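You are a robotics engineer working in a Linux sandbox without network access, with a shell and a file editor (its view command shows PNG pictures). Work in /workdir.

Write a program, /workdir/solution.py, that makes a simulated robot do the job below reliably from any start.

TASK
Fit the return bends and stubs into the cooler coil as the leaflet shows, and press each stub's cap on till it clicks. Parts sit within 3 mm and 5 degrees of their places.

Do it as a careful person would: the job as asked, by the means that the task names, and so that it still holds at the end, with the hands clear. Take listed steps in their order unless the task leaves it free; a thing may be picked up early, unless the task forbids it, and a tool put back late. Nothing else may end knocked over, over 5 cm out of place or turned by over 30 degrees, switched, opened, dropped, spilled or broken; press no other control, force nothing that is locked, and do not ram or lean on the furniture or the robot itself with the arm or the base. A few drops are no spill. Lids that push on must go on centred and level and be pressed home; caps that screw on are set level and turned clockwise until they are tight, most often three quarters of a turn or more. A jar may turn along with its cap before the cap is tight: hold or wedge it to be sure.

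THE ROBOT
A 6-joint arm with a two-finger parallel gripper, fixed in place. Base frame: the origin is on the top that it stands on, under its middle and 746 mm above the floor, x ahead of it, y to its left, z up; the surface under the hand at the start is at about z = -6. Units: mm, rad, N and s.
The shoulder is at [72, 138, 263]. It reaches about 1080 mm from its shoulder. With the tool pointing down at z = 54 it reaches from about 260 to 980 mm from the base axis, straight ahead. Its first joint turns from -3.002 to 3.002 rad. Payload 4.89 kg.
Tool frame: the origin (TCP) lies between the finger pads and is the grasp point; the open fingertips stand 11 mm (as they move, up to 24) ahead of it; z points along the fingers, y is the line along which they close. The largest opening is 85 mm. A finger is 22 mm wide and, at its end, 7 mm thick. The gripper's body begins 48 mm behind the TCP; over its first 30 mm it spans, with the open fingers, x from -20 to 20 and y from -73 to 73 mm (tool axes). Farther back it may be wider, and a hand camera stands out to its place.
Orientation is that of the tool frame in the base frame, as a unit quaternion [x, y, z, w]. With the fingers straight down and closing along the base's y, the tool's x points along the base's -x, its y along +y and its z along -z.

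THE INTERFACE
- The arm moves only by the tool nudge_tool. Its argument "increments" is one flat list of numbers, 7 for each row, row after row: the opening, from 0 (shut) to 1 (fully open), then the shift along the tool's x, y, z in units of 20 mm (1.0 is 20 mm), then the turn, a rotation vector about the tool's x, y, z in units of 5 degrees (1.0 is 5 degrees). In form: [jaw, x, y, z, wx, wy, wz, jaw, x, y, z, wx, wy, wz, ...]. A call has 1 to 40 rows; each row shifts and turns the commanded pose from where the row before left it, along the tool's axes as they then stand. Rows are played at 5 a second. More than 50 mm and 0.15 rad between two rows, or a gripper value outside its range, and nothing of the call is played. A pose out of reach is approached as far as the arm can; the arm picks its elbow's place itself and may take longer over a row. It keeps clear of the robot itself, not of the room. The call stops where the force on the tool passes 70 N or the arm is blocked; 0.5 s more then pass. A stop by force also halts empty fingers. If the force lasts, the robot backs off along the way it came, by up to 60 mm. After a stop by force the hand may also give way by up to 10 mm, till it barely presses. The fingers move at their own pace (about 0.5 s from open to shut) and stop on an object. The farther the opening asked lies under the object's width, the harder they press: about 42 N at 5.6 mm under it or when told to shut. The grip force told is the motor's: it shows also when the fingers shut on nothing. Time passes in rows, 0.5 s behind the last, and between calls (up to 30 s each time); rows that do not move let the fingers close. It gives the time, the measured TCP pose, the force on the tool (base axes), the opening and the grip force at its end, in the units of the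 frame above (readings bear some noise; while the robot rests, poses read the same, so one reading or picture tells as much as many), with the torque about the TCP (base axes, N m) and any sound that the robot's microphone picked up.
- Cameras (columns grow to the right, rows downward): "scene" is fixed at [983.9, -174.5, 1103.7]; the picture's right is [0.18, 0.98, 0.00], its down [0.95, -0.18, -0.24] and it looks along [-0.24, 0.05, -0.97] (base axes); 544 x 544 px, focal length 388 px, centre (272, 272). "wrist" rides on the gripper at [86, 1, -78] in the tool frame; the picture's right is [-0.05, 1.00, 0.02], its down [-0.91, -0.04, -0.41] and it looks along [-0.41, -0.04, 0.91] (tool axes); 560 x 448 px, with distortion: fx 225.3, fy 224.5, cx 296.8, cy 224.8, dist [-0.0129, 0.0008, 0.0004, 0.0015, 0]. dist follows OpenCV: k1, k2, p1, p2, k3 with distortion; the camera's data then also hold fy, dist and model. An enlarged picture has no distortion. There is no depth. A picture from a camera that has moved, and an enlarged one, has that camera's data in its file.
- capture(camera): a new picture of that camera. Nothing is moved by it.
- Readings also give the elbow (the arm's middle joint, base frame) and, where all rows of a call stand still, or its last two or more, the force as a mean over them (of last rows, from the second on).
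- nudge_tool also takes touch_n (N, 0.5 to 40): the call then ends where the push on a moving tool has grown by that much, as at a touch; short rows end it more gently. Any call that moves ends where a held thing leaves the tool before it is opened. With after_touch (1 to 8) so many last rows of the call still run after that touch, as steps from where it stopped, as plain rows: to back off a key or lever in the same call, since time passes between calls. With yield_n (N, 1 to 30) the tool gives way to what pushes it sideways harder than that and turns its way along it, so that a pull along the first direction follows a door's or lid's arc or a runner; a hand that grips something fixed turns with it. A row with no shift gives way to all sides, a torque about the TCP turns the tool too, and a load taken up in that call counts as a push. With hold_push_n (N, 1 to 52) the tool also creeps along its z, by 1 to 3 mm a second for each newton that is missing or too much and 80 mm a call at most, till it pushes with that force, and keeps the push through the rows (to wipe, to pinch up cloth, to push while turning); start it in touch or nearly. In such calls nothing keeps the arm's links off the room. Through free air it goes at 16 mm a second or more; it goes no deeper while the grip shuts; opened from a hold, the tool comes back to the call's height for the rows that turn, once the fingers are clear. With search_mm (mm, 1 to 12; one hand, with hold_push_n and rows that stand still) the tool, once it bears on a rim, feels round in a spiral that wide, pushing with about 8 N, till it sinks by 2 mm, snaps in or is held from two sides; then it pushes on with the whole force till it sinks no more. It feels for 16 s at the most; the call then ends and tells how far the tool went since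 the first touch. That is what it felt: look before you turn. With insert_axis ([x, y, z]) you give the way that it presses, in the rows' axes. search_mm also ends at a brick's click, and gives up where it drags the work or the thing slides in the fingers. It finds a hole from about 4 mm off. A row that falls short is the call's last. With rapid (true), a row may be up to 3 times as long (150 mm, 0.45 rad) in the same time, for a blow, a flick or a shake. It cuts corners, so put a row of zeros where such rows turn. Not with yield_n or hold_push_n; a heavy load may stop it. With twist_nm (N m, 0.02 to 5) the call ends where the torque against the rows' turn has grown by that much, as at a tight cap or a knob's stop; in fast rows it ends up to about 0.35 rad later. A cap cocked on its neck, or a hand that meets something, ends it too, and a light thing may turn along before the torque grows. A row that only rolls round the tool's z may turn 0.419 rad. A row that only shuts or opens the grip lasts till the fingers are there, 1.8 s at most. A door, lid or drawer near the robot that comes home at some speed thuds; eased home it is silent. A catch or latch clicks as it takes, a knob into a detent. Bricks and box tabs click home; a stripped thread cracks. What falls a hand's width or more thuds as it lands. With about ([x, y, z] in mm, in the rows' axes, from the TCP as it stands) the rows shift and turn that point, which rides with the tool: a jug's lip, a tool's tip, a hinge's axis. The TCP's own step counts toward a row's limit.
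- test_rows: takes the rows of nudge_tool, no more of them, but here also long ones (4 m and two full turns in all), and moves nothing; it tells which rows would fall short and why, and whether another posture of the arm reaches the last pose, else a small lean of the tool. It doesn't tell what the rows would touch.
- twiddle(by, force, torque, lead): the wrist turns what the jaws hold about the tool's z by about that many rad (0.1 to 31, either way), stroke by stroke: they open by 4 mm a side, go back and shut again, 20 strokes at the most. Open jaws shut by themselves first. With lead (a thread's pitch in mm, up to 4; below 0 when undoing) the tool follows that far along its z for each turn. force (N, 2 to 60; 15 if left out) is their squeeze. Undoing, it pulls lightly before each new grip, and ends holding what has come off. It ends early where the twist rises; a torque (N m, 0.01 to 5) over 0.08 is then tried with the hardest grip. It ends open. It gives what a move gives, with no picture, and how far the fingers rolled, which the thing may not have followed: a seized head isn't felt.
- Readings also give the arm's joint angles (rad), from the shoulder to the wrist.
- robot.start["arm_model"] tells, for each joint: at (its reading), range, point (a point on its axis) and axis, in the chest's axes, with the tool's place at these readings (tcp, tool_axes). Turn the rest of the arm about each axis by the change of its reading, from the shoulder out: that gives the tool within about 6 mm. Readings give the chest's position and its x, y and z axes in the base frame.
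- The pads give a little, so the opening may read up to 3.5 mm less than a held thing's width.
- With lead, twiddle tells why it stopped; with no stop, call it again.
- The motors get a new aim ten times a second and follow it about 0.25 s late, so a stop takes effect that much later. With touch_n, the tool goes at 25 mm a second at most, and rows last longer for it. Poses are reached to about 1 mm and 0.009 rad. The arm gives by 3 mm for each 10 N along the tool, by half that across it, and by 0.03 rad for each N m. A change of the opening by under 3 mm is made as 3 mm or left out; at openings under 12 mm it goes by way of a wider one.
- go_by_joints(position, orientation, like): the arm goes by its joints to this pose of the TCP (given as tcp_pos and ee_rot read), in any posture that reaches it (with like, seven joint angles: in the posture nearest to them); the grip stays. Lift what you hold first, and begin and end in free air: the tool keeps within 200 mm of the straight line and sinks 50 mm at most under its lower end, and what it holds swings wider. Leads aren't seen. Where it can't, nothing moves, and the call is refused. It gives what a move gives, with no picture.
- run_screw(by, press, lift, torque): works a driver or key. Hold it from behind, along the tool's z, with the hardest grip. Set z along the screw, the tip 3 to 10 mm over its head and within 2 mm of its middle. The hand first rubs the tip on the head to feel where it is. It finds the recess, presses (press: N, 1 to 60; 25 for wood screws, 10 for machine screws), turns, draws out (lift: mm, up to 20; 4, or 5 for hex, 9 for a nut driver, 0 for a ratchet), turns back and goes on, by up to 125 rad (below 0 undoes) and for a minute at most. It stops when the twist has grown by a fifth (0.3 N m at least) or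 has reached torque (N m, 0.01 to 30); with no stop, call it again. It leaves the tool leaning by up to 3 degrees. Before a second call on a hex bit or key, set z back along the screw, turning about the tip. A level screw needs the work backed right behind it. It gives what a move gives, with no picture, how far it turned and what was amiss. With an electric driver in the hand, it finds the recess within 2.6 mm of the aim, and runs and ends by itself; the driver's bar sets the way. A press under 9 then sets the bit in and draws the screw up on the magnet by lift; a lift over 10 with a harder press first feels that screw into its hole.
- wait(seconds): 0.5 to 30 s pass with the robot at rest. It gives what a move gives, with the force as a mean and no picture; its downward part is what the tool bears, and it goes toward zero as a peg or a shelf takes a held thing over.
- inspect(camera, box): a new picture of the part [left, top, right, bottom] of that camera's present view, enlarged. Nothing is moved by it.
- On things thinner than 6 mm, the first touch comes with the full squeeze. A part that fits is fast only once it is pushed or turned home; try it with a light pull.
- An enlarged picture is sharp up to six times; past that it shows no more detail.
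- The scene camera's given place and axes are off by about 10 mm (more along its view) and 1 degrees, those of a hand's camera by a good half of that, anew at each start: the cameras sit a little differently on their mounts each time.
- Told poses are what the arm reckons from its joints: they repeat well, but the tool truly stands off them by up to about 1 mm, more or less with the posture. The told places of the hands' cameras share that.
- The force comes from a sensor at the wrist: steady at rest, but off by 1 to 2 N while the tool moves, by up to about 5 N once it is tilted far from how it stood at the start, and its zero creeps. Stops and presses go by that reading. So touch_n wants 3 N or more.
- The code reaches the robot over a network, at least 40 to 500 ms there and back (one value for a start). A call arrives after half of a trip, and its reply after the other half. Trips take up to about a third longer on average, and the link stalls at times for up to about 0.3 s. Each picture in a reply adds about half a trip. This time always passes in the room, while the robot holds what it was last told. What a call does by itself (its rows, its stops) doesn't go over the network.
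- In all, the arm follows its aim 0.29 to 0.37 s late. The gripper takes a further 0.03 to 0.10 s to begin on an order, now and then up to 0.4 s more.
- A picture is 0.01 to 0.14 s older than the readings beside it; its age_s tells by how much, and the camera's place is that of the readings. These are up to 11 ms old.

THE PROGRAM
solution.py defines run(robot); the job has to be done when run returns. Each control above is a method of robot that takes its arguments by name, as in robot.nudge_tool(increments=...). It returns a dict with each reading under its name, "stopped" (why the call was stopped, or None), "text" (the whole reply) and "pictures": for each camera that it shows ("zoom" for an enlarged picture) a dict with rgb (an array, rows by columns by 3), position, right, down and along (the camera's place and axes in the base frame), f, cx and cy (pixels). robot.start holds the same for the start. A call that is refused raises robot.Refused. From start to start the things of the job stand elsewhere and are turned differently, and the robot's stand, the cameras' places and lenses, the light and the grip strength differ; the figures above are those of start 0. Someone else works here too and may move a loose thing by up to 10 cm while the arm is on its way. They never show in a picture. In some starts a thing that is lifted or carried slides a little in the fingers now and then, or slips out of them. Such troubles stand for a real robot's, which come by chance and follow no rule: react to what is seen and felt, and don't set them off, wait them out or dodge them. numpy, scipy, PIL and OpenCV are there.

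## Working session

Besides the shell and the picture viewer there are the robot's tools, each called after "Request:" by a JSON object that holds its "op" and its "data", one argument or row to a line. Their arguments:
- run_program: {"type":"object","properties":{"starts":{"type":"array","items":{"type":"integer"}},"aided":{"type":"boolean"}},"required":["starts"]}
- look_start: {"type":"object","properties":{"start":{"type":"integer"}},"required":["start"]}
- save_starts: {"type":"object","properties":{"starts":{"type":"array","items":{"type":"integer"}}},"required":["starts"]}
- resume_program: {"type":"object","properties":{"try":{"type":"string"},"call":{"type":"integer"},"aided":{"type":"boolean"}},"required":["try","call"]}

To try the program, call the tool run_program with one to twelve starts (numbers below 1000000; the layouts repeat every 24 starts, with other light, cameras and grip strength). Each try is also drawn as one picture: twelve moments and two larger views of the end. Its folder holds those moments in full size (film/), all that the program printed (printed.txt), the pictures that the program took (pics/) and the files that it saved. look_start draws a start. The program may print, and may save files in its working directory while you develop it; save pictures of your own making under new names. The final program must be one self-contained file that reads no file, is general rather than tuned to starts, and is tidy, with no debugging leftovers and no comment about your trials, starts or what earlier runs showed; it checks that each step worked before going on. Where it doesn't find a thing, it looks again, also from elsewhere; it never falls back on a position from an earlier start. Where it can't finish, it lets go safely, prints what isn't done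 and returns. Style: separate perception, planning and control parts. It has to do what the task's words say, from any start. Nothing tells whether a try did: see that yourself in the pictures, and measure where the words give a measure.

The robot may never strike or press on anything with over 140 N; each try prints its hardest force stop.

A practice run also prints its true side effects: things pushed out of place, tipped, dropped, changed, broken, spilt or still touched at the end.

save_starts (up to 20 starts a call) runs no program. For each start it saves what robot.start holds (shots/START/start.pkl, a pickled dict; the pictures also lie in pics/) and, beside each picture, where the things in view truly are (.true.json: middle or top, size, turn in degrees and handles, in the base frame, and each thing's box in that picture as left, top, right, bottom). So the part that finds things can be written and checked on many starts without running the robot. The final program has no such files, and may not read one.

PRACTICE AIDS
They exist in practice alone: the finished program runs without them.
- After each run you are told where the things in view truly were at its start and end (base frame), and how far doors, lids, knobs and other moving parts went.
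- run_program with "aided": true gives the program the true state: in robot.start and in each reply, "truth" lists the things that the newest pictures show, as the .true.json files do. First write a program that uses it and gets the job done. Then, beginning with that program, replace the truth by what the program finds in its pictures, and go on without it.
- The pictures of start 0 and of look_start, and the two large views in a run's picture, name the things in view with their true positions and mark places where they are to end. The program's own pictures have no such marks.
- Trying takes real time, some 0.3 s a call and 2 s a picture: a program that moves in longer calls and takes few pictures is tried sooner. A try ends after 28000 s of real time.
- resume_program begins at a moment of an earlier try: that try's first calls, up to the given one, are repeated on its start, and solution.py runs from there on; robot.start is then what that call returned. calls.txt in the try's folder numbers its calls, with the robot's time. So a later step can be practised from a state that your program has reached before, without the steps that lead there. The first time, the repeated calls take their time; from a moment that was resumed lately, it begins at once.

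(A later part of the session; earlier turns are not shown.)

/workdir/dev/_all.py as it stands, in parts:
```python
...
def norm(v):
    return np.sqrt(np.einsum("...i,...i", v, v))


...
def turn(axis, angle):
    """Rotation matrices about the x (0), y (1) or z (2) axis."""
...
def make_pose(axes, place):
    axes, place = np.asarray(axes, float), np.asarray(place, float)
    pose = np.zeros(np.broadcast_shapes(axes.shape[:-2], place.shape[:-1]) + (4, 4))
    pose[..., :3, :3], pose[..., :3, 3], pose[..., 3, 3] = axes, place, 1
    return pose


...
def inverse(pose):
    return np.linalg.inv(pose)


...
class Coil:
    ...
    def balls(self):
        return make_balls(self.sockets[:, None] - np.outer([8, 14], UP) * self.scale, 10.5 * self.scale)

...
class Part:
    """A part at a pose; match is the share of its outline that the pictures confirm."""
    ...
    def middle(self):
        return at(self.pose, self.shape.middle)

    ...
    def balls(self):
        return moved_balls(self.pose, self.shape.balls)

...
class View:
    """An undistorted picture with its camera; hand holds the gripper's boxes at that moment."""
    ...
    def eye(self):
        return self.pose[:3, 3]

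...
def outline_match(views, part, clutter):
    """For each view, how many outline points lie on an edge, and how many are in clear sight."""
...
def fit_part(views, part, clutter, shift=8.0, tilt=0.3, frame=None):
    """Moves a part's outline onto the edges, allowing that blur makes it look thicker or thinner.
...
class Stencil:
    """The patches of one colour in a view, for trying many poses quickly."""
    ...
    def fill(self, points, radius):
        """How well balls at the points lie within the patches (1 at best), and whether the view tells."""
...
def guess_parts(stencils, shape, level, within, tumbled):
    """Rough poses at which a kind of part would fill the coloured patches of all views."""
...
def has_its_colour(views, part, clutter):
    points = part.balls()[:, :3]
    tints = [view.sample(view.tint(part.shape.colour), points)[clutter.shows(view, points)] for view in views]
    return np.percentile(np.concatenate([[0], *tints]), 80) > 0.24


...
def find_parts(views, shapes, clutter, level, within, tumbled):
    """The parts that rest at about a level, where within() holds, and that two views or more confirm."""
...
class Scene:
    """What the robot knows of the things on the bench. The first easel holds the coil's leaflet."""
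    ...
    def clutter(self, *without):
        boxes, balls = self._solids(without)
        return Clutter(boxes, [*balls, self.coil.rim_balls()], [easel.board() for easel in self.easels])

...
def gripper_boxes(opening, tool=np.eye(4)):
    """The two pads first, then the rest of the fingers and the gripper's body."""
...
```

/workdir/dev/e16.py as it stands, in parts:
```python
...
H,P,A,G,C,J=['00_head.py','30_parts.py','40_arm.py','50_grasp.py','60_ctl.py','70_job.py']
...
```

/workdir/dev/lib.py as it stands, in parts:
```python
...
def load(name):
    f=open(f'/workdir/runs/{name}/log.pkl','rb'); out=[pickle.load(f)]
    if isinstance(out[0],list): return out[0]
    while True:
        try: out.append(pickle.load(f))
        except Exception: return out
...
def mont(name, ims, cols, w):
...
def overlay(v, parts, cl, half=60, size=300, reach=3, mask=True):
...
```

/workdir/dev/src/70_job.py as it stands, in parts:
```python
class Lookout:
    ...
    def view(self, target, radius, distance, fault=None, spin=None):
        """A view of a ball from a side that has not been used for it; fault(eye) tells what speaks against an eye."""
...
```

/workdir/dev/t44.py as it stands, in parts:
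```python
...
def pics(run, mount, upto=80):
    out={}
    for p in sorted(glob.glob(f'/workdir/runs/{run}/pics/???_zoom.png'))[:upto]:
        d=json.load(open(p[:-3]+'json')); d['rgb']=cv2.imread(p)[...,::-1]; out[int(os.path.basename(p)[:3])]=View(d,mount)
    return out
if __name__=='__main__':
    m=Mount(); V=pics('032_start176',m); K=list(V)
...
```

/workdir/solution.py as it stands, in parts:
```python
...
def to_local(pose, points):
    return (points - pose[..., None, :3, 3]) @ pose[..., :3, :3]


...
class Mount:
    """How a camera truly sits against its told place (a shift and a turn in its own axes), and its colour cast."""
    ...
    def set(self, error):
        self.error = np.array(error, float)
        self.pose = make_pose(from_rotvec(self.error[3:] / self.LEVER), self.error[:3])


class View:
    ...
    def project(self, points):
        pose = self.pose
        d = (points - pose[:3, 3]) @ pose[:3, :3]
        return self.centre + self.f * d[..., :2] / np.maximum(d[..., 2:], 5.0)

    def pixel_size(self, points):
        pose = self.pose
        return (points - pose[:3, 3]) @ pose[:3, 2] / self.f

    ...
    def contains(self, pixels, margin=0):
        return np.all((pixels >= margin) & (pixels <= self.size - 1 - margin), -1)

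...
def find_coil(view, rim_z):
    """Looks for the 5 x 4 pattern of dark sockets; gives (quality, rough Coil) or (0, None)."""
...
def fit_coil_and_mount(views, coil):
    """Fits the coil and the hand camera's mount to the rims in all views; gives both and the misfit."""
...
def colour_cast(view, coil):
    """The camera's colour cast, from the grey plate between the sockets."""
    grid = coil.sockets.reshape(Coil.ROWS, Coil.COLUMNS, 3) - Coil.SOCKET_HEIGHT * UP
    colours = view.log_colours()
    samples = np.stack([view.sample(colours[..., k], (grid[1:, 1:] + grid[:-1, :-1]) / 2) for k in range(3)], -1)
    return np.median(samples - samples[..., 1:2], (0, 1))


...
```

Request:
{"op": "run_program", "data": {
  "starts": [176,184,185,186,187,188,189,190,191,192,193,194]
}}

```text
start 176: the program ran to its end; ended at 1568 s after 836 calls; force stops 0; side effects: none; picture: runs/033_start176/film.png
truly, at the start (base frame, mm): long return bend middle [570.0, -511.0, 25.0], turned 56.0 degrees; short return bend middle [-123.0, -625.0, 25.0], turned -100.0 degrees; short return bend middle [156.0, -475.0, 25.0], turned -68.0 degrees; short return bend middle [307.0, -780.0, 25.0], turned 27.0 degrees; long return bend middle [575.0, -730.0, 30.0], turned -54.0 degrees; short return bend middle [43.0, -489.0, 25.0], turned 22.0 degrees; short return bend middle [57.0, -790.0, 25.0], turned -165.0 degrees; short return bend middle [-14.0, -464.0, 25.0], turned 86.0 degrees; long return bend middle [485.0, -736.0, 25.0], turned -114.0 degrees; short copper stub middle [802.0, -668.0, 28.0], turned 92.0 degrees; long copper stub middle [697.0, -695.0, 47.0], turned 135.0 degrees; blue stub cap middle [329.0, -526.0, 7.0], turned 171.0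 degrees; die set leaflet middle [353.0, 100.0, 131.0], turned 146.0 degrees
truly, at the end (base frame, mm): long return bend middle [322.0, -651.0, 103.0], turned 46.0 degrees; short return bend middle [415.0, -580.0, 103.0], turned 0.0 degrees; short return bend middle [439.0, -650.0, 103.0], turned -90.0 degrees; short return bend middle [252.0, -651.0, 103.0], turned 90.0 degrees; long return bend middle [275.0, -604.0, 103.0], turned -44.0 degrees; short return bend middle [322.0, -721.0, 103.0], turned 0.0 degrees; short return bend middle [392.0, -650.0, 103.0], turned -90.0 degrees; short return bend middle [321.0, -581.0, 103.0], turned -180.0 degrees; long return bend middle [369.0, -697.0, 103.0], turned -44.0 degrees; red stub cap middle [252.0, -722.0, 130.0], turned -31.0 degrees; blue stub cap middle [439.0, -720.0, 158.0], turned -174.0 degrees
Looking again: the arm stopped on its way (stopped in row 17: the held thing left the tool; the commanded pose is now the measured one).
Looking again: the short bend is not where it was.
Looking again: the short bend slipped out of the fingers.
All parts are fitted.

start 184: the program ran to its end; ended at 1343 s after 719 calls; force stops 0; side effects: none; picture: runs/033_start184/film.png
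truly, at the start (base frame, mm): long return bend middle [1026.0, 187.0, 23.0], turned -25.0 degrees; short return bend middle [362.0, 17.0, 23.0], turned -155.0 degrees; short return bend middle [306.0, -53.0, 23.0], turned -53.0 degrees; short return bend middle [366.0, -204.0, 28.0], turned -17.0 degrees; long return bend middle [467.0, 19.0, 23.0], turned -78.0 degrees; short return bend middle [194.0, -127.0, 23.0], turned -131.0 degrees; short return bend middle [631.0, -208.0, 23.0], turned -138.0 degrees; short return bend middle [370.0, -369.0, 23.0], turned 36.0 degrees; long return bend middle [793.0, 225.0, 23.0], turned 44.0 degrees; short copper stub middle [803.0, -40.0, 26.0], turned 43.0 degrees; long copper stub middle [918.0, 155.0, 45.0], turned -8.0 degrees; red stub cap middle [592.0, 209.0, 4.0], turned 112.0 degrees; blue stub cap middle [734.0, 245.0, 4.0], turned 166.0 degrees; coil leaflet middle [421.0, 279.0, 135.0], turned 37.0 degrees; bend rack middle [857.0, 106.0, 5.0], turned 40.0 degrees
truly, at the end (base frame, mm): long return bend middle [549.0, -38.0, 104.0], turned -6.0 degrees; short return bend middle [648.0, 72.0, 104.0], turned -142.0 degrees; short return bend middle [572.0, 11.0, 104.0], turned 39.0 degrees; short return bend middle [712.0, 31.0, 104.0], turned -51.0 degrees; long return bend middle [686.0, -53.0, 104.0], turned -6.0 degrees; short return bend middle [663.0, -103.0, 104.0], turned 39.0 degrees; short return bend middle [561.0, -91.0, 104.0], turned -51.0 degrees; short return bend middle [675.0, 0.0, 104.0], turned 128.0 degrees; long return bend middle [618.0, -46.0, 104.0], turned -97.0 degrees; short copper stub middle [607.0, -149.0, 107.0], turned 44.0 degrees; long copper stub middle [759.0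, -26.0, 121.0], turned -24.0 degrees; red stub cap middle [607.0, -149.0, 132.0], turned 69.0 degrees; blue stub cap middle [759.0, -26.0, 161.0], turned 137.0 degrees
All parts are fitted.

start 185: the program ran to its end; ended at 996 s after 621 calls; force stops 0; side effects: none; picture: runs/033_start185/film.png
truly, at the start (base frame, mm): long return bend middle [485.0, 312.0, 17.0], turned -30.0 degrees; short return bend middle [1046.0, -286.0, 17.0], turned -51.0 degrees; short return bend middle [911.0, -74.0, 17.0], turned 111.0 degrees; short return bend middle [760.0, -319.0, 17.0], turned 61.0 degrees; long return bend middle [710.0, 104.0, 17.0], turned 145.0 degrees; short return bend middle [895.0, -194.0, 22.0], turned -160.0 degrees; short return bend middle [637.0, -306.0, 17.0], turned -139.0 degrees; short return bend middle [767.0, -380.0, 17.0], turned -136.0 degrees; long return bend middle [406.0, -45.0, 17.0], turned -134.0 degrees; short copper stub middle [513.0, 80.0, 20.0], turned 70.0 degrees; long copper stub middle [397.0, 222.0, 38.0], turned 125.0 degrees; red stub cap middle [372.0, 44.0, -1.0], turned 0.0 degrees; blue stub cap middle [610.0, -203.0, -1.0], turned -77.0 degrees; bend rack middle [434.0, 183.0, 0.0], turned 132.0 degrees
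truly, at the end (base frame, mm): long return bend middle [660.0, 34.0, 95.0], turned -88.0 degrees; short return bend middle [614.0, -84.0, 95.0], turned -43.0 degrees; short return bend middle [711.0, 19.0, 95.0], turned 137.0 degrees; short return bend middle [612.0, 16.0, 95.0], turned -133.0 degrees; long return bend middle [663.0, -32.0, 95.0], turned -178.0 degrees; short return bend middle [546.0, -20.0, 95.0], turned 137.0 degrees; short return bend middle [714.0, -80.0, 95.0], turned -133.0 degrees; short return bend middle [577.0, 48.0, 95.0], turned -133.0 degrees; long return bend middle [665.0, -98.0, 95.0], turned 92.0 degrees; short copper stub middle [762.0, -29.0, 97.0], turned 86.0 degrees; long copper stub middle [625.0, 99.0, 111.0], turned 108.0 degrees; red stub cap middle [762.0, -29.0, 122.0], turned -59.0 degrees; blue stub cap middle [625.0, 99.0, 150.0], turned -107.0 degrees
All parts are fitted.

start 186: the program ran to its end; ended at 1005 s after 637 calls; force stops 0; side effects: none; picture: runs/033_start186/film.png
truly, at the start (base frame, mm): long return bend middle [462.0, -147.0, 21.0], turned 92.0 degrees; short return bend middle [701.0, -729.0, 26.0], turned 135.0 degrees; short return bend middle [405.0, -620.0, 21.0], turned 173.0 degrees; short return bend middle [546.0, -671.0, 24.0], turned 27.0 degrees; long return bend middle [807.0, 53.0, 21.0], turned -79.0 degrees; short return bend middle [504.0, -457.0, 21.0], turned -145.0 degrees; short return bend middle [552.0, -759.0, 24.0], turned -125.0 degrees; short return bend middle [433.0, -429.0, 21.0], turned 85.0 degrees; long return bend middle [577.0, 77.0, 21.0], turned 169.0 degrees; short copper stub middle [638.0, -19.0, 29.0], turned -145.0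 degrees; long copper stub middle [672.0, -1.0, 44.0], turned 178.0 degrees; red stub cap middle [487.0, -251.0, 1.0], turned -95.0 degrees; blue stub cap middle [513.0, 54.0, 1.0], turned 134.0 degrees; bend rack middle [684.0, -70.0, 2.0], turned 100.0 degrees
truly, at the end (base frame, mm): long return bend middle [596.0, -426.0, 107.0], turned 43.0 degrees; short return bend middle [651.0, -299.0, 107.0], turned 179.0 degrees; short return bend middle [574.0, -272.0, 107.0], turned 89.0 degrees; short return bend middle [647.0, -454.0, 107.0], turned 179.0 degrees; long return bend middle [649.0, -376.0, 107.0], turned -46.0 degrees; short return bend middle [652.0, -247.0, 107.0], turned 179.0 degrees; short return bend middle [572.0, -375.0, 107.0], turned -91.0 degrees; short return bend middle [726.0, -378.0, 107.0], turned 89.0 degrees; long return bend middle [702.0, -326.0, 107.0], turned -136.0 degrees; short copper stub middle [725.0, -455.0, 109.0], turned 154.0 degrees; long copper stub middle [729.0, -249.0, 125.0], turned 164.0 degrees; red stub cap middle [725.0, -455.0, 136.0], turned -111.0 degrees; blue stub cap middle [729.0, -249.0, 167.0], turned 119.0 degrees
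All parts are fitted.

start 187: the program ran to its end; ended at 1134 s after 656 calls; force stops 0; side effects: none; picture: runs/033_start187/film.png
truly, at the start (base frame, mm): long return bend middle [339.0, 271.0, 23.0], turned 161.0 degrees; short return bend middle [817.0, -89.0, 23.0], turned 26.0 degrees; short return bend middle [660.0, -311.0, 23.0], turned -148.0 degrees; short return bend middle [921.0, -111.0, 23.0], turned -64.0 degrees; long return bend middle [465.0, -90.0, 23.0], turned 114.0 degrees; short return bend middle [726.0, -408.0, 23.0], turned -101.0 degrees; short return bend middle [498.0, -191.0, 23.0], turned -118.0 degrees; short return bend middle [723.0, 57.0, 23.0], turned -23.0 degrees; long return bend middle [654.0, 139.0, 23.0], turned -31.0 degrees; short copper stub middle [387.0, 102.0, 30.0], turned -150.0 degrees; long copper stub middle [454.0, 218.0, 44.0], turned -12.0 degrees; red stub cap middle [310.0, -1.0, 4.0], turned 41.0 degrees; blue stub cap middle [414.0, -17.0, 4.0], turned 145.0 degrees; coil leaflet middle [399.0, -309.0, 129.0], turned 137.0 degrees
truly, at the end (base frame, mm): long return bend middle [665.0, 9.0, 100.0], turned 92.0 degrees; short return bend middle [620.0, -109.0, 100.0], turned -43.0 degrees; short return bend middle [582.0, 22.0, 100.0], turned -133.0 degrees; short return bend middle [552.0, -45.0, 100.0], turned -43.0 degrees; long return bend middle [670.0, -124.0, 100.0], turned 92.0 degrees; short return bend middle [715.0, -6.0, 100.0], turned -43.0 degrees; short return bend middle [616.0, -10.0, 100.0], turned -133.0 degrees; short return bend middle [719.0, -105.0, 100.0], turned 47.0 degrees; long return bend middle [668.0, -57.0, 100.0], turned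 2.0 degrees; short copper stub middle [767.0, -54.0, 103.0], turned -165.0 degrees; long copper stub middle [630.0, 73.0, 117.0], turned -27.0 degrees; red stub cap middle [767.0, -54.0, 127.0], turned 40.0 degrees; blue stub cap middle [630.0, 73.0, 155.0], turned -169.0 degrees
All parts are fitted.

start 188: the program ran to its end; ended at 1541 s after 935 calls; force stops 0; side effects: none; picture: runs/033_start188/film.png
truly, at the start (base frame, mm): long return bend middle [915.0, -103.0, 28.0], turned -164.0 degrees; short return bend middle [354.0, -390.0, 23.0], turned -64.0 degrees; short return bend middle [568.0, -204.0, 23.0], turned 45.0 degrees; short return bend middle [655.0, -390.0, 23.0], turned -61.0 degrees; long return bend middle [720.0, 10.0, 23.0], turned 75.0 degrees; short return bend middle [415.0, -609.0, 23.0], turned -54.0 degrees; short return bend middle [345.0, -499.0, 23.0], turned 116.0 degrees; short return bend middle [427.0, -185.0, 23.0], turned -177.0 degrees; long return bend middle [870.0, 138.0, 23.0], turned 159.0 degrees; short copper stub middle [858.0, -162.0, 30.0], turned -151.0 degrees; long copper stub middle [973.0, -44.0, 45.0], turned 164.0 degrees; red stub cap middle [970.0, 130.0, 5.0], turned 25.0 degrees; blue stub cap middle [823.0, 34.0, 5.0], turned -38.0 degrees; coil leaflet middle [406.0, -11.0, 121.0], turned 46.0 degrees
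truly, at the end (base frame, mm): long return bend middle [620.0, -246.0, 102.0], turned -180.0 degrees; short return bend middle [637.0, -197.0, 102.0], turned 44.0 degrees; short return bend middle [772.0, -164.0, 102.0], turned -45.0 degrees; short return bend middle [637.0, -297.0, 102.0], turned -45.0 degrees; long return bend middle [754.0, -248.0, 102.0], turned -1.0 degrees; short return bend middle [738.0, -197.0, 102.0], turned -45.0 degrees; short return bend middle [705.0, -130.0, 102.0], turned -135.0 degrees; short return bend middle [737.0, -298.0, 102.0], turned -135.0 degrees; long return bend middle [687.0, -247.0, 102.0], turned 89.0 degrees; short copper stub middle [858.0, -162.0, 30.0], turned -151.0 degrees; long copper stub middle [821.0, -215.0, 118.0], turned 164.0 degrees; red stub cap middle [970.0, 130.0, 5.0], turned 25.0 degrees; blue stub cap middle [821.0, -215.0, 157.0], turned -24.0 degrees
Looking again: the arm stopped on its way (stopped in row 8: the held thing left the tool; the commanded pose is now the measured one).
Looking again: the long bend is not where it was.
Not fitted: short stub, red cap

start 189: the program ran to its end; ended at 1082 s after 711 calls; force stops 0; side effects: none; picture: runs/033_start189/film.png
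truly, at the start (base frame, mm): long return bend middle [926.0, 249.0, 23.0], turned 37.0 degrees; short return bend middle [581.0, -83.0, 23.0], turned 14.0 degrees; short return bend middle [503.0, -194.0, 23.0], turned 131.0 degrees; short return bend middle [424.0, -350.0, 23.0], turned -69.0 degrees; long return bend middle [689.0, -43.0, 23.0], turned -111.0 degrees; short return bend middle [521.0, -279.0, 23.0], turned -138.0 degrees; short return bend middle [670.0, -392.0, 28.0], turned 47.0 degrees; short return bend middle [576.0, -515.0, 26.0], turned 2.0 degrees; long return bend middle [1080.0, 103.0, 23.0], turned -108.0 degrees; short copper stub middle [902.0, -157.0, 26.0], turned -106.0 degrees; long copper stub middle [963.0, 46.0, 45.0], turned 72.0 degrees; red stub cap middle [775.0, 93.0, 5.0], turned -158.0 degrees; blue stub cap middle [701.0, 32.0, 5.0], turned 174.0 degrees; coil leaflet middle [448.0, 41.0, 138.0], turned 51.0 degrees
truly, at the end (base frame, mm): long return bend middle [657.0, -190.0, 102.0], turned 3.0 degrees; short return bend middle [772.0, -133.0, 102.0], turned -42.0 degrees; short return bend middle [803.0, -98.0, 102.0], turned 138.0 degrees; short return bend middle [777.0, -234.0, 102.0], turned 48.0 degrees; long return bend middle [791.0, -183.0, 102.0], turned -177.0 degrees; short return bend middle [671.0, -139.0, 102.0], turned -132.0 degrees; short return bend middle [676.0, -239.0, 102.0], turned 138.0 degrees; short return bend middle [735.0, -68.0, 102.0], turned 49.0 degrees; long return bend middle [724.0, -186.0, 102.0], turned -87.0 degrees; short copper stub middle [730.0, -287.0, 105.0], turned -106.0 degrees; red stub cap middle [730.0, -287.0, 129.0], turned 172.0 degrees; blue stub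 cap middle [857.0, -146.0, 158.0], turned 174.0 degrees
All parts are fitted.

start 190: the program ran to its end; ended at 1526 s after 814 calls; force stops 0; side effects: none; picture: runs/033_start190/film.png
truly, at the start (base frame, mm): long return bend middle [762.0, 132.0, 24.0], turned 44.0 degrees; short return bend middle [511.0, -331.0, 24.0], turned -34.0 degrees; short return bend middle [324.0, -377.0, 24.0], turned 62.0 degrees; short return bend middle [598.0, -447.0, 27.0], turned 69.0 degrees; long return bend middle [771.0, -5.0, 24.0], turned -108.0 degrees; short return bend middle [480.0, -531.0, 29.0], turned -27.0 degrees; short return bend middle [659.0, -136.0, 24.0], turned 60.0 degrees; short return bend middle [402.0, -589.0, 24.0], turned -96.0 degrees; long return bend middle [1100.0, -32.0, 24.0], turned 31.0 degrees; short copper stub middle [877.0, -43.0, 27.0], turned -89.0 degrees; long copper stub middle [990.0, -120.0, 47.0], turned -27.0 degrees; red stub cap middle [503.0, -274.0, 4.0], turned 69.0 degrees; blue stub cap middle [690.0, -47.0, 4.0], turned -167.0 degrees; coil leaflet middle [502.0, -2.0, 123.0], turned 41.0 degrees; die set leaflet middle [247.0, 328.0, 123.0], turned -127.0 degrees
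truly, at the end (base frame, mm): long return bend middle [758.0, -317.0, 110.0], turned -4.0 degrees; short return bend middle [743.0, -261.0, 110.0], turned -49.0 degrees; short return bend middle [735.0, -371.0, 110.0], turned -138.0 degrees; short return bend middle [626.0, -363.0, 110.0], turned 131.0 degrees; long return bend middle [684.0, -312.0, 110.0], turned -94.0 degrees; short return bend middle [712.0, -186.0, 110.0], turned 41.0 degrees; short return bend middle [782.0, -228.0, 110.0], turned -49.0 degrees; short return bend middle [634.0, -254.0, 110.0], turned 41.0 degrees; long return bend middle [611.0, -307.0, 110.0], turned 176.0 degrees; long copper stub middle [833.0, -286.0, 128.0], turned -41.0 degrees; red stub cap middle [677.0, -422.0, 140.0], turned 71.0 degrees; blue stub cap middle [833.0, -286.0, 171.0], turned 179.0 degrees
All parts are fitted.

start 191: the program ran to its end; ended at 1323 s after 878 calls; force stops 0; side effects: none; picture: runs/033_start191/film.png
truly, at the start (base frame, mm): long return bend middle [379.0, 877.0, 17.0], turned -167.0 degrees; short return bend middle [259.0, 203.0, 17.0], turned 5.0 degrees; short return bend middle [211.0, 305.0, 17.0], turned -168.0 degrees; short return bend middle [532.0, 145.0, 17.0], turned -84.0 degrees; long return bend middle [482.0, 776.0, 17.0], turned 103.0 degrees; short return bend middle [238.0, 130.0, 17.0], turned 70.0 degrees; short return bend middle [441.0, 14.0, 17.0], turned 48.0 degrees; short return bend middle [511.0, 356.0, 17.0], turned 80.0 degrees; long return bend middle [211.0, 506.0, 17.0], turned 143.0 degrees; short copper stub middle [199.0, 616.0, 19.0], turned -96.0 degrees; long copper stub middle [354.0, 776.0, 38.0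], turned -176.0 degrees; red stub cap middle [205.0, 386.0, -2.0], turned 23.0 degrees; blue stub cap middle [148.0, 781.0, -2.0], turned 60.0 degrees; bend rack middle [417.0, 158.0, -1.0], turned 95.0 degrees
truly, at the end (base frame, mm): long return bend middle [418.0, 468.0, 94.0], turned -130.0 degrees; short return bend middle [296.0, 505.0, 94.0], turned 95.0 degrees; short return bend middle [369.0, 487.0, 94.0], turned -175.0 degrees; short return bend middle [445.0, 423.0, 94.0], turned -85.0 degrees; long return bend middle [332.0, 366.0, 94.0], turned 50.0 degrees; short return bend middle [305.0, 411.0, 94.0], turned 95.0 degrees; short return bend middle [365.0, 534.0, 94.0], turned 4.0 degrees; short return bend middle [381.0, 347.0, 94.0], turned 5.0 degrees; long return bend middle [375.0, 417.0, 94.0], turned -40.0 degrees; short copper stub middle [451.0, 353.0, 97.0], turned -126.0 degrees; long copper stub middle [435.0, 540.0, 111.0], turned 170.0 degrees; red stub cap middle [451.0, 353.0, 121.0], turned 6.0 degrees; blue stub cap middle [435.0, 540.0, 149.0], turned 29.0 degrees
Looking again: the arm stopped on its way (stopped in row 6: the held thing left the tool; the commanded pose is now the measured one).
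Looking again: the arm stopped on its way (stopped in row 15: the held thing left the tool; the commanded pose is now the measured one).
Looking again: the short bend does not sit right.
Looking again: the arm stopped on its way (stopped in row 8: the held thing left the tool; the commanded pose is now the measured one).
All parts are fitted.

start 192: the program ran to its end; ended at 1049 s after 633 calls; force stops 0; side effects: none; picture: runs/033_start192/film.png
truly, at the start (base frame, mm): long return bend middle [769.0, 356.0, 22.0], turned 146.0 degrees; short return bend middle [299.0, -38.0, 22.0], turned -105.0 degrees; short return bend middle [489.0, 82.0, 22.0], turned -120.0 degrees; short return bend middle [396.0, -382.0, 22.0], turned -4.0 degrees; long return bend middle [353.0, -49.0, 22.0], turned -95.0 degrees; short return bend middle [899.0, 357.0, 22.0], turned 95.0 degrees; short return bend middle [510.0, -322.0, 22.0], turned 49.0 degrees; short return bend middle [633.0, -207.0, 22.0], turned 20.0 degrees; long return bend middle [835.0, -25.0, 22.0], turned -122.0 degrees; short copper stub middle [965.0, 69.0, 24.0], turned -166.0 degrees; long copper stub middle [915.0, 216.0, 45.0], turned -154.0 degrees; red stub cap middle [678.0, 291.0, 2.0], turned 164.0 degrees; blue stub cap middle [587.0, 150.0, 2.0], turned 162.0 degrees; coil leaflet middle [431.0, 279.0, 130.0], turned 46.0 degrees
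truly, at the end (base frame, mm): long return bend middle [556.0, -23.0, 107.0], turned 175.0 degrees; short return bend middle [678.0, -87.0, 107.0], turned 41.0 degrees; short return bend middle [687.0, 20.0, 107.0], turned 131.0 degrees; short return bend middle [579.0, 30.0, 107.0], turned 41.0 degrees; long return bend middle [629.0, -29.0, 107.0], turned 85.0 degrees; short return bend middle [657.0, 96.0, 107.0], turned 40.0 degrees; short return bend middle [726.0, 53.0, 107.0], turned 130.0 degrees; short return bend middle [570.0, -78.0, 107.0], turned -50.0 degrees; long return bend middle [700.0, -35.0, 107.0], turned 176.0 degrees; short copper stub middle [620.0, -137.0, 109.0], turned 179.0 degrees; long copper stub middle [776.0, -5.0, 125.0], turned -170.0 degrees; red stub cap middle [620.0, -137.0, 136.0], turned 118.0 degrees; blue stub cap middle [776.0, -5.0, 167.0], turned 177.0 degrees
All parts are fitted.

start 193: the program ran to its end; ended at 938 s after 634 calls; force stops 0; side effects: none; picture: runs/033_start193/film.png
truly, at the start (base frame, mm): long return bend middle [914.0, -132.0, 33.0], turned -3.0 degrees; short return bend middle [602.0, -537.0, 28.0], turned 55.0 degrees; short return bend middle [459.0, -209.0, 28.0], turned -159.0 degrees; short return bend middle [350.0, -197.0, 28.0], turned 166.0 degrees; long return bend middle [918.0, 103.0, 28.0], turned -89.0 degrees; short return bend middle [511.0, -582.0, 33.0], turned -138.0 degrees; short return bend middle [325.0, -535.0, 28.0], turned 100.0 degrees; short return bend middle [263.0, -349.0, 28.0], turned -16.0 degrees; long return bend middle [865.0, -274.0, 28.0], turned 27.0 degrees; short copper stub middle [1070.0, -39.0, 31.0],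 turned 103.0 degrees; long copper stub middle [983.0, -3.0, 51.0], turned -155.0 degrees; red stub cap middle [777.0, -103.0, 8.0], turned 88.0 degrees; blue stub cap middle [644.0, -119.0, 8.0], turned -50.0 degrees; coil leaflet middle [523.0, 88.0, 125.0], turned 55.0 degrees
truly, at the end (base frame, mm): long return bend middle [679.0, -269.0, 112.0], turned -93.0 degrees; short return bend middle [623.0, -320.0, 112.0], turned 132.0 degrees; short return bend middle [704.0, -144.0, 112.0], turned -138.0 degrees; short return bend middle [731.0, -325.0, 112.0], turned -137.0 degrees; long return bend middle [608.0, -265.0, 112.0], turned -3.0 degrees; short return bend middle [736.0, -218.0, 112.0], turned -47.0 degrees; short return bend middle [774.0, -184.0, 112.0], turned 132.0 degrees; short return bend middle [628.0, -212.0, 112.0], turned 43.0 degrees; long return bend middle [752.0, -273.0, 112.0], turned -3.0 degrees; short copper stub middle [674.0, -377.0, 115.0], turned 57.0 degrees; long copper stub middle [825.0, -240.0, 130.0], turned -170.0 degrees; red stub cap middle [674.0, -377.0, 141.0], turned -2.0 degrees; blue stub cap middle [825.0, -240.0, 172.0], turned -20.0 degrees
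All parts are fitted.

start 194: the program ran to its end; ended at 1038 s after 685 calls; force stops 0; side effects: none; picture: runs/033_start194/film.png
truly, at the start (base frame, mm): long return bend middle [888.0, -59.0, 22.0], turned 127.0 degrees; short return bend middle [356.0, -285.0, 19.0], turned -162.0 degrees; short return bend middle [546.0, -455.0, 24.0], turned -124.0 degrees; short return bend middle [326.0, -583.0, 19.0], turned -130.0 degrees; long return bend middle [564.0, -91.0, 19.0], turned 86.0 degrees; short return bend middle [460.0, -448.0, 24.0], turned -142.0 degrees; short return bend middle [583.0, -176.0, 19.0], turned -150.0 degrees; short return bend middle [245.0, -411.0, 19.0], turned -11.0 degrees; long return bend middle [1086.0, -52.0, 19.0], turned 36.0 degrees; short copper stub middle [747.0, -65.0, 22.0], turned 137.0 degrees; long copper stub middle [969.0, -108.0, 42.0], turned 119.0 degrees; red stub cap middle [1009.0, -20.0, 0.0], turned -154.0 degrees; blue stub cap middle [696.0, -87.0, 0.0], turned 11.0 degrees; bend rack middle [489.0, -469.0, 0.0], turned 55.0 degrees
truly, at the end (base frame, mm): long return bend middle [738.0, -302.0, 102.0], turned 176.0 degrees; short return bend middle [716.0, -353.0, 102.0], turned -139.0 degrees; short return bend middle [724.0, -248.0, 102.0], turned 131.0 degrees; short return bend middle [762.0, -215.0, 102.0], turned -49.0 degrees; long return bend middle [668.0, -297.0, 102.0], turned 85.0 degrees; short return bend middle [694.0, -175.0, 102.0], turned 40.0 degrees; short return bend middle [611.0, -346.0, 102.0], turned 131.0 degrees; short return bend middle [619.0, -240.0, 102.0], turned 40.0 degrees; long return bend middle [598.0, -291.0, 102.0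], turned 176.0 degrees; short copper stub middle [660.0, -402.0, 104.0], turned 106.0 degrees; long copper stub middle [811.0, -272.0, 119.0], turned 103.0 degrees; red stub cap middle [660.0, -402.0, 130.0], turned 145.0 degrees; blue stub cap middle [811.0, -272.0, 160.0], turned 56.0 degrees
All parts are fitted.
```

```bash
cd /workdir/dev; cp ../solution.py final_033.py; cat > t46.py <<'EOF'
from t44 import *
def calib(run,upto=80):
    m=Mount(); V=pics(run,m,upto); K=list(V)
    cal=[V[k] for k in K[1:8]]; coil,err,mis=fit_coil_and_mount(cal,find_coil(cal[0],89)[1]); m.set(err); m.cast=colour_cast(cal[0],coil)
    return V,coil
def crop(v,P,half=60,size=200):
    c=v.project(P); k=size/(2*half/v.pixel_size(P))
    return cv2.warpAffine(v.rgb.astype(np.uint8),np.array([[k,0,size/2-k*c[0]],[0,k,size/2-k*c[1]]]),(size,size),flags=cv2.INTER_CUBIC)
if __name__=='__main__':
    V,coil=calib('033_start188',60); P=np.array([858,-162,30.]); print(coil.values,coil.bench,to_local(coil.pose,P[None]))
    ims=[]
    for k,v in list(V.items())[20:]:
        if v.contains(v.project(P),10): im=crop(v,P); cv2.putText(im,str(k),(3,14),0,0.5,(255,255,0),1); ims.append(im)
    mont('t46',ims[:12],6,200)
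EOF
python t46.py; sed -n '/    def fill(self/,$p' src/30_parts.py
```

```text
[ 704.35 -230.38   86.52    0.78   47.36] -3.734645593475804 [[157.54 -58.86 -56.52]]
    def fill(self, points, radius):
        """How well balls at the points lie within the patches (1 at best), and whether the view tells."""
        pixels = self.view.project(points)
        columns, rows = np.moveaxis(np.clip(pixels + 0.5, 0, self.view.size - 1).astype(int), -1, 0)
        tells = self.view.contains(pixels) & ~self.doubtful[rows, columns]
        tells &= norm(points - self.view.eye) < self.free_run[rows // self.COARSE, columns // self.COARSE]
        return np.clip(self.depth[rows, columns] * self.view.pixel_size(points) / radius, -1, 1) * tells, tells


def mean_fill(stencils, points, radius):
    fill, tells = sum(np.mean(s.fill(points, radius), -1) for s in stencils)
    return fill / np.maximum(tells + 0.2, 1.5)


def rest_poses(shape, tumbled):
    """The ways in which a part may stand, lean or lie on a level top at z = 0; one that has tumbled may be caught any way up."""
    attitudes = [(0, 0), (45, 0), (90, 0)] if shape.span or tumbled else [(0, 0), (90, 0)]
    if shape.span and tumbled:
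        attitudes += [(45, 60), (45, 120), (90, 45), (90, 90), (90, 135), (135, 0), (135, 60), (135, 120), (180, 0)]
    for roll, spin in np.radians(attitudes):
        axes = turn(0, roll) @ turn(2, spin)
        turns = 36 if roll else 18 if shape.span else 1
        yield make_pose(turn(2, np.arange(turns) * np.pi / 18) @ axes, -(shape.skin @ axes[2]).min() * UP)


def thinned(points, cell):
    return points[np.unique(np.round(points / cell), axis=0, return_index=True)[1]]


def guess_parts(stencils, shape, level, within, tumbled):
    """Rough poses at which a kind of part would fill the coloured patches of all views."""
    probes = shape.balls[np.linspace(0, len(shape.balls) - 1, min(11, len(shape.balls))).astype(int), :3]
    guesses = []
    for rests in rest_poses(shape, tumbled):
        anchors = at(rests, shape.line[len(shape.line) // 2])
        spots = np.vstack([s.view.on_level(s.ridge, level + anchors[0, 2]) for s in stencils])
        spots = thinned(spots[within(spots)], 4.0)
        spots = spots[mean_fill(stencils, spots[:, None], shape.radius) > 0.25]
        poses = shifted(rests, spots[:, None] - anchors).reshape(-1, 4, 4)
        fills = mean_fill(stencils, to_base(poses, probes), shape.radius)
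        middles = at(poses, shape.middle)
        while len(fills) and fills.max() > 0.3:
            best = fills.argmax()
            guesses.append(Part(shape, poses[best], fills[best]))
            fills[norm(middles - middles[best]) < 16] = 0
    return guesses


def explained(views, part, others, clutter):
    """The share of a part's looks that other parts account for."""
    balls = joined(other.balls() for other in others)
    points = part.balls()[:, :3]
    seen = np.concatenate([in_line_with(v.eye, points, balls)[clutter.shows(v, points)] for v in views])
    return seen.mean() if len(seen) else 1.0


def has_its_colour(views, part, clutter):
    points = part.balls()[:, :3]
    tints = [view.sample(view.tint(part.shape.colour), points)[clutter.shows(view, points)] for view in views]
    return np.percentile(np.concatenate([[0], *tints]), 80) > 0.24


def weight(part):
    """How much speaks for a part against others in the same place."""
    return (part.match + 0.04 * (part.tilt < 0.3)) * len(part.shape.line) ** 0.2


def find_parts(views, shapes, clutter, level, within, tumbled):
    """The parts that rest at about a level, where within() holds, and that two views or more confirm."""
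    stencils = {colour: [Stencil(v, colour, clutter, level) for v in views] for colour in {s.colour for s in shapes}}
    guesses = [part for shape in shapes for part in guess_parts(stencils[shape.colour], shape, level + 2, within, tumbled)]
    guesses = [guess for guess in guesses if has_its_colour(views, guess, clutter)]
    fitted = []
    for guess in sorted(guesses, key=lambda g: -g.match * len(g.shape.line) ** 0.3)[:800]:
        if explained(views, guess, [part for part in fitted if part.match > 0.9 and part.shape.span], clutter) > 0.7:
            continue
        part = fit_part(views, guess, clutter, tilt=0.01 if guess.shape.is_cap else 0.1)
        hits, seen = outline_match(views, part, clutter)
        highest_foot = 10 if part.tilt < 0.3 and not part.shape.span else 24
        if part.match > 0.5 and -5 < part.foot - level < highest_foot and np.sum(hits > 0.4 * seen + 4) >= 2:
            fitted.append(part)
    parts = []
    for part in sorted(fitted, key=weight, reverse=True):
        if explained(views, part, parts, clutter) < 0.55 and has_its_colour(views, part, clutter):
            parts.append(part)
    return parts


# ---------------------------------------------------------------- the bench as a whole

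class Ground:
    """A map of the bench: which cells are bare, and which lie under a blue rack."""

    RACK_HEIGHT = 18.0

    def __init__(self, coil):
        self.cells = to_base(coil.pose, level_grid(np.arange(-700, 701, 9), np.arange(-280, 1100, 9), 0).reshape(-1, 3))
        self.bare = np.zeros(len(self.cells), bool)
        self.rack = self.bare.copy()

    def update(self, views, clutter, level):
        self.cells[:, 2] = level
        seen, bare, blue = np.zeros((3, len(self.cells)), bool)
        for view in views:
            shown = clutter.shows(view, self.cells) & (view.pixel_size(self.cells) < 2.5)
            shown &= angle_between(view.eye - self.cells, UP) < 1.0
            seams = disc(np.clip(4.5 / view.pixel_size(view.on_level(view.size / 2, level)), 3, 8))
            light = cv2.medianBlur(cv2.morphologyEx(view.log_channel(1), cv2.MORPH_CLOSE, seams), 5)
            contrast = view.sample(cv2.morphologyEx(light, cv2.MORPH_GRADIENT, disc(3)), self.cells)
            cool, warm = (view.sample(view.tint(colour), self.cells) for colour in ("blue", "copper"))
            lit = view.sample(light, self.cells) > np.median(light) - 0.65
            seen |= shown
            bare |= shown & lit & (contrast < 0.25) & (-0.12 < cool) & (cool < 0.18) & (warm < 0.1)
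            blue |= shown & (cool > 0.2)
        self.bare[seen] = bare[seen]
        self.rack = (self.rack | blue) & ~bare


class Scene:
    """What the robot knows of the things on the bench. The first easel holds the coil's leaflet."""

    def __init__(self, kinematics, coil):
        self.kinematics, self.coil = kinematics, coil
        self.kit = Kit(coil.scale)
        self.ground = Ground(coil)
        self.easels, self.parts = [], []
        self.seated = {}
        self.failed_picks = []
        self.foot_sides = {}
        self.disturbed = False

    def on_bench(self, x, y):
        return at(self.coil.pose, (x, y, self.coil.bench - self.coil.pose[2, 3]))

    def _solids(self, without):
        boxes = ROBOT_STAND + self.coil.boxes() + [b for e in self.easels if e not in without for b in e.boxes()]
        return boxes, [self.coil.balls()] + [p.balls() for p in (*self.parts, *self.seated.values()) if p not in without]

    def clutter(self, *without):
        boxes, balls = self._solids(without)
        return Clutter(boxes, [*balls, self.coil.rim_balls()], [easel.board() for easel in self.easels])

    def clutter_round(self, part):
        """What spoils the sight of one part; a blue one does not show against a rack behind it."""
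        cells = self.ground.cells
        behind = self.ground.rack & (norm(cells - part.middle) > 60) & (part.shape.colour == "blue")
        return self.clutter(part).with_balls([make_balls(cells[behind], 9.0)])

    def room(self, *without, rack_height=Ground.RACK_HEIGHT):
        """The racks count as solid up to some height."""
        boxes, balls = self._solids(without)
        ribs = self.ground.cells[self.ground.rack]
        for part in self.parts:
            ribs = ribs[cKDTree(part.balls()[:, :2]).query(ribs[:, :2])[0] > (30 if part.shape.colour == "blue" else 12)]
        return Room(self.kinematics, self.coil.bench, boxes, [*balls, make_balls(ribs + (rack_height - 8) * UP, 8.0)])

    def count_as_loose(self, part):
        self.seated = {seat: other for seat, other in self.seated.items() if other is not part}
        self.parts = [other for other in self.parts if other.shape is not part.shape or other.offset_from(part) > 6] + [part]

    def note_foot(self, part):
        """A stub's ends look alike, but a cap clicks only on its top: notes to which side of a part its foot lies."""
        self.foot_sides[part.shape] = at(part.pose, -150 * UP)

    def oriented(self, part):
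        side = self.foot_sides.get(part.shape, part.middle - UP)
        return part.flipped() if part.shape.is_stub and (side - part.middle) @ part.pose[:3, 2] > 0 else part

    def under(self, part):
        """The fitted stub that a cap sits on, in a list."""
        return [other for other in self.seated.values() if part.shape.is_cap and other.shape.is_stub and other.overlaps(part)]

    def coil_gap(self, part):
        return self.coil.boxes()[0].distance(part.balls()[:, :3]).min()

    def on_coil(self, part):
        return part.middle[2] > self.coil.plate

    def among_sockets(self, part):
        return self.on_coil(part) and part.middle[2] < self.coil.pose[2, 3]

    def failures(self, part):
        """The grasps that have failed where a part lies."""
        return [pick for pick in self.failed_picks if norm(part.balls()[:, :3] - pick[:3, 3]).min() < 32]

    def update_ground(self, views):
        self.ground.update(views, self.clutter(), self.coil.bench)

    def shown_share(self, views, part):
        """How much of a part's outline the views confirm; all of it if they don't tell."""
        hits, seen = outline_match(views, part, self.clutter_round(part)).sum(1)
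        return hits / seen if seen > 30 else 1.0

    def missed_parts(self, views):
        """The loose parts that these views ought to show, but don't."""
        return [part for part in self.parts if part.match > 0.6 and self.shown_share(views, part) < 0.3]

    def update_parts(self, views, middle, radius):
        """Brings the loose parts round a point up to date: on the bench, on top of the coil, and on its bare stubs."""
        regions = [(Box(self.coil.pose, (-620, -260, -200), (620, 470, 200)), self.coil.bench, self.kit.shapes),
                   (Box(self.coil.pose, (-140, -115, -200), (140, 115, 200)), self.coil.plate, self.kit.shapes)]
        capped = [stub for part in self.seated.values() for stub in self.under(part)]
        regions += [(Box(stub.pose, (-12, -12, 0), (12, 12, 200)), stub.top[2] - 9, [self.kit.red_cap, self.kit.blue_cap])
                    for stub in self.seated.values() if stub.shape.is_stub and stub not in capped]
        clutter = self.clutter(*self.parts)
        found = []
        for region, level, shapes in regions:
            found += find_parts(views, shapes, clutter.with_balls(p.balls() for p in found), level,
                                lambda p: (region.distance(p) < 0) & (norm((p - middle)[:, :2]) < radius), self.disturbed)
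        for cap in filter(self.under, found):
            cap.pose = make_pose(np.eye(3), cap.middle - cap.shape.middle)
        kept = [Part(p.shape, p.pose, min(p.match, self.shown_share(views, p) + 0.15)) for p in self.parts]
        self.parts = []
        for part in sorted(found + kept, key=weight, reverse=True):
            if part.match > 0.45 and not any(map(part.overlaps, self.parts)):
                self.parts.append(part)
        self.update_ground(views)
```

View /workdir/v/t46.png

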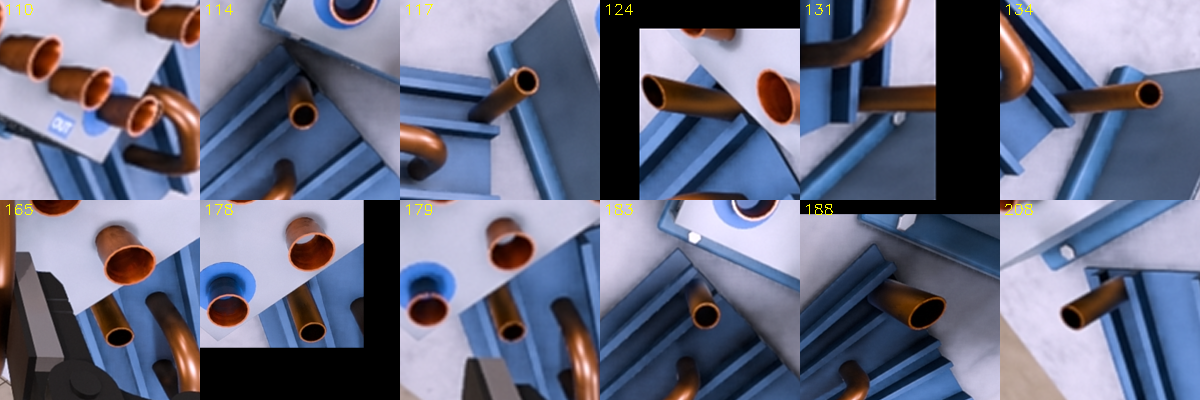

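```bash
cd /workdir/dev; cat > t47.py <<'EOF'
from t46 import *
CAM=make_pose(Rotation.from_matrix(np.column_stack([[-0.05,1,0.02],[-0.91,-0.04,-0.41],[-0.41,-0.04,0.91]])).as_matrix(),[86,1,-78])
run='033_start188'
V,coil=calib(run,8); m=list(V.values())[1].mount
calls=[l.split() for l in open(f'/workdir/runs/{run}/calls.txt')]; ins=[c for c in calls if c[-1]=='inspect']
K=sorted(int(os.path.basename(p).split('_')[0]) for p in glob.glob(f'/workdir/runs/{run}/pics/*_zoom.png'))
def get(k):
    p=f'/workdir/runs/{run}/pics/%03d_zoom.png'%k; d=json.load(open(p[:-3]+'json')); d['rgb']=cv2.imread(p)[...,::-1]; v=View(d,m); v.hand=gripper_boxes(85 if k<160 else 36,v.told@inverse(CAM)); return v
sc=Scene(None,coil); P=np.array([858,-162,30.]); sh=sc.kit.short_stub; g=Part(sh,make_pose(np.eye(3),P-sh.middle)); cl=sc.clutter()
if __name__=='__main__':
    print(''.join(str(min(b-a,9)) for a,b in zip(K,K[1:])))
    ks=[k for k in K if 82<=k<=134]; vs=[get(k) for k in ks]; print(ks)
    f=fit_part(vs,g,cl,tilt=0.1); print(f.middle,f.match,f.foot-coil.bench,np.degrees(f.tilt)); print(outline_match(vs,f,cl),has_its_colour(vs,f,cl))
    st=[Stencil(v,'copper',cl,coil.bench) for v in vs]; w=lambda p: norm((p-P)[:,:2])<90
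    print([np.mean(s.fill(f.balls()[:,:3],sh.radius),-1).round(2).tolist() for s in st if s.view.contains(s.view.project(P))])
    print([(p.middle.astype(int).tolist(),round(float(p.match),2),int(np.degrees(p.tilt))) for p in guess_parts(st,sh,coil.bench+2,w,False) if norm(p.middle-P)<25])
    print([(p.shape.name,p.middle.astype(int).tolist(),round(float(p.match),2)) for p in find_parts(vs,sc.kit.shapes,cl,coil.bench,w,False)])
    mont('t47',sum([overlay(v,[f],cl,50,210,2) for v in vs if v.contains(v.view.project(P))],[]),6,210)
EOF
python t47.py
```

```text
4443434434434443434343434343434343433441317434913141313346434131316334131324391313131533391313141243391313141433333943313133339131333491313131273491313131283391323131333391313131323391313131315333913133333334333333334333333333333433333433333333333343333333333333334333333333333333413142339131933933
[82, 86, 89, 93, 96, 100, 103, 107, 110, 114, 117, 121, 124, 128, 131, 134]
[ 858.5  -161.46   29.17] 0.7450424929178471 4.40864876919926 0.6370809937026745
[[ 0  0  0  0  0  0  0  0  1 73 55  0 49  0 28 57]
 [ 0  0  0  0  0  0  0  0  7 78 78  0 56  0 50 78]] True
[[0.0, 0.0], [0.94, 1.0], [0.84, 1.0], [0.96, 1.0], [0.65, 0.84], [0.87, 1.0]]
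[([857, -161, 26], 0.75, 0), ([850, -177, 26], 0.34, 0)]
[('long bend', [914, -102, 28], 0.91), ('short stub', [858, -161, 29], 0.75)]Traceback (most recent call last):
  File "/workdir/dev/t47.py", line 18, in <module>
    mont('t47',sum([overlay(v,[f],cl,50,210,2) for v in vs if v.contains(v.view.project(P))],[]),6,210)
                                                                         ^^^^^^
AttributeError: 'View' object has no attribute 'view'
```

View /workdir/v/t47.png

```text
The path /workdir/v/t47.png does not exist. Please provide a valid path.
```

```bash
cd /workdir/dev; cat > t48.py <<'EOF'
from t47 import *
kit=sc.kit
B=[(620,-246,-180,1),(637,-197,44,0),(772,-164,-45,0),(637,-297,-45,0),(754,-248,-1,1),(738,-197,-45,0),(705,-130,-135,0),(737,-298,-135,0),(687,-247,89,1)]
for x,y,a,l in B:
    s=kit.long_bend if l else kit.short_bend; p=Part(s,make_pose(turn(2,np.radians(a)),np.array([x,y,101.])-s.middle)); sc.seated[p]=p
p=Part(kit.long_stub,make_pose(np.eye(3),np.array([821,-215,118.])-kit.long_stub.middle)); sc.seated[p]=p
sc.disturbed=True
d=np.diff(K); end=max(i for i in range(len(d)-60) if (d[i:i+60]<5).all() and (d[i:i+60]>2).all())+60
cl=sc.clutter()
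if __name__=='__main__':
  for n in range(4,0,-1):
    ks=K[end-16*n:end-16*n+16]; vs=[get(k) for k in ks]
    f=fit_part(vs,g,cl,tilt=0.1); hm=outline_match(vs,f,cl); print(ks[0],f.middle,round(f.match,2),round(f.foot-coil.bench),hm[:,hm[1]>0].T.tolist(),has_its_colour(vs,f,cl))
    w=lambda p: norm((p-P)[:,:2])<90
    print('  ',[(p.shape.name,p.middle.astype(int).tolist(),round(float(p.match),2),int(np.degrees(p.tilt))) for p in find_parts(vs,sc.kit.shapes,cl,coil.bench,w,True)])
  mont('t47',sum([overlay(v,[f],cl,50,210,2) for v in vs if v.contains(v.project(P))],[]),6,210)
EOF
python t48.py
```

```text
724 [ 858.26 -161.16   29.19] 0.73 4 [[76, 78], [57, 78], [60, 78], [5, 28], [42, 61]] True
   [('long bend', [854, -192, 22], 0.65, 174)]
773 [ 858.24 -162.35   29.69] 0.68 5 [[25, 32], [19, 22], [45, 59], [0, 8], [0, 16], [57, 73]] True
   [('short stub', [857, -162, 29], 0.73, 2), ('short bend', [835, -161, 30], 0.56, 176)]
823 [ 858.27 -161.13   28.53] 0.66 4 [[57, 78], [59, 78], [24, 31], [9, 22], [16, 42], [17, 20]] True
   [('short stub', [858, -161, 28], 0.66, 2), ('short bend', [835, -162, 27], 0.56, 177)]
872 [ 858.69 -162.23   28.89] 0.72 4 [[55, 78], [62, 78], [32, 51], [61, 78], [0, 1]] True
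   [('short stub', [858, -162, 28], 0.72, 0)]
```

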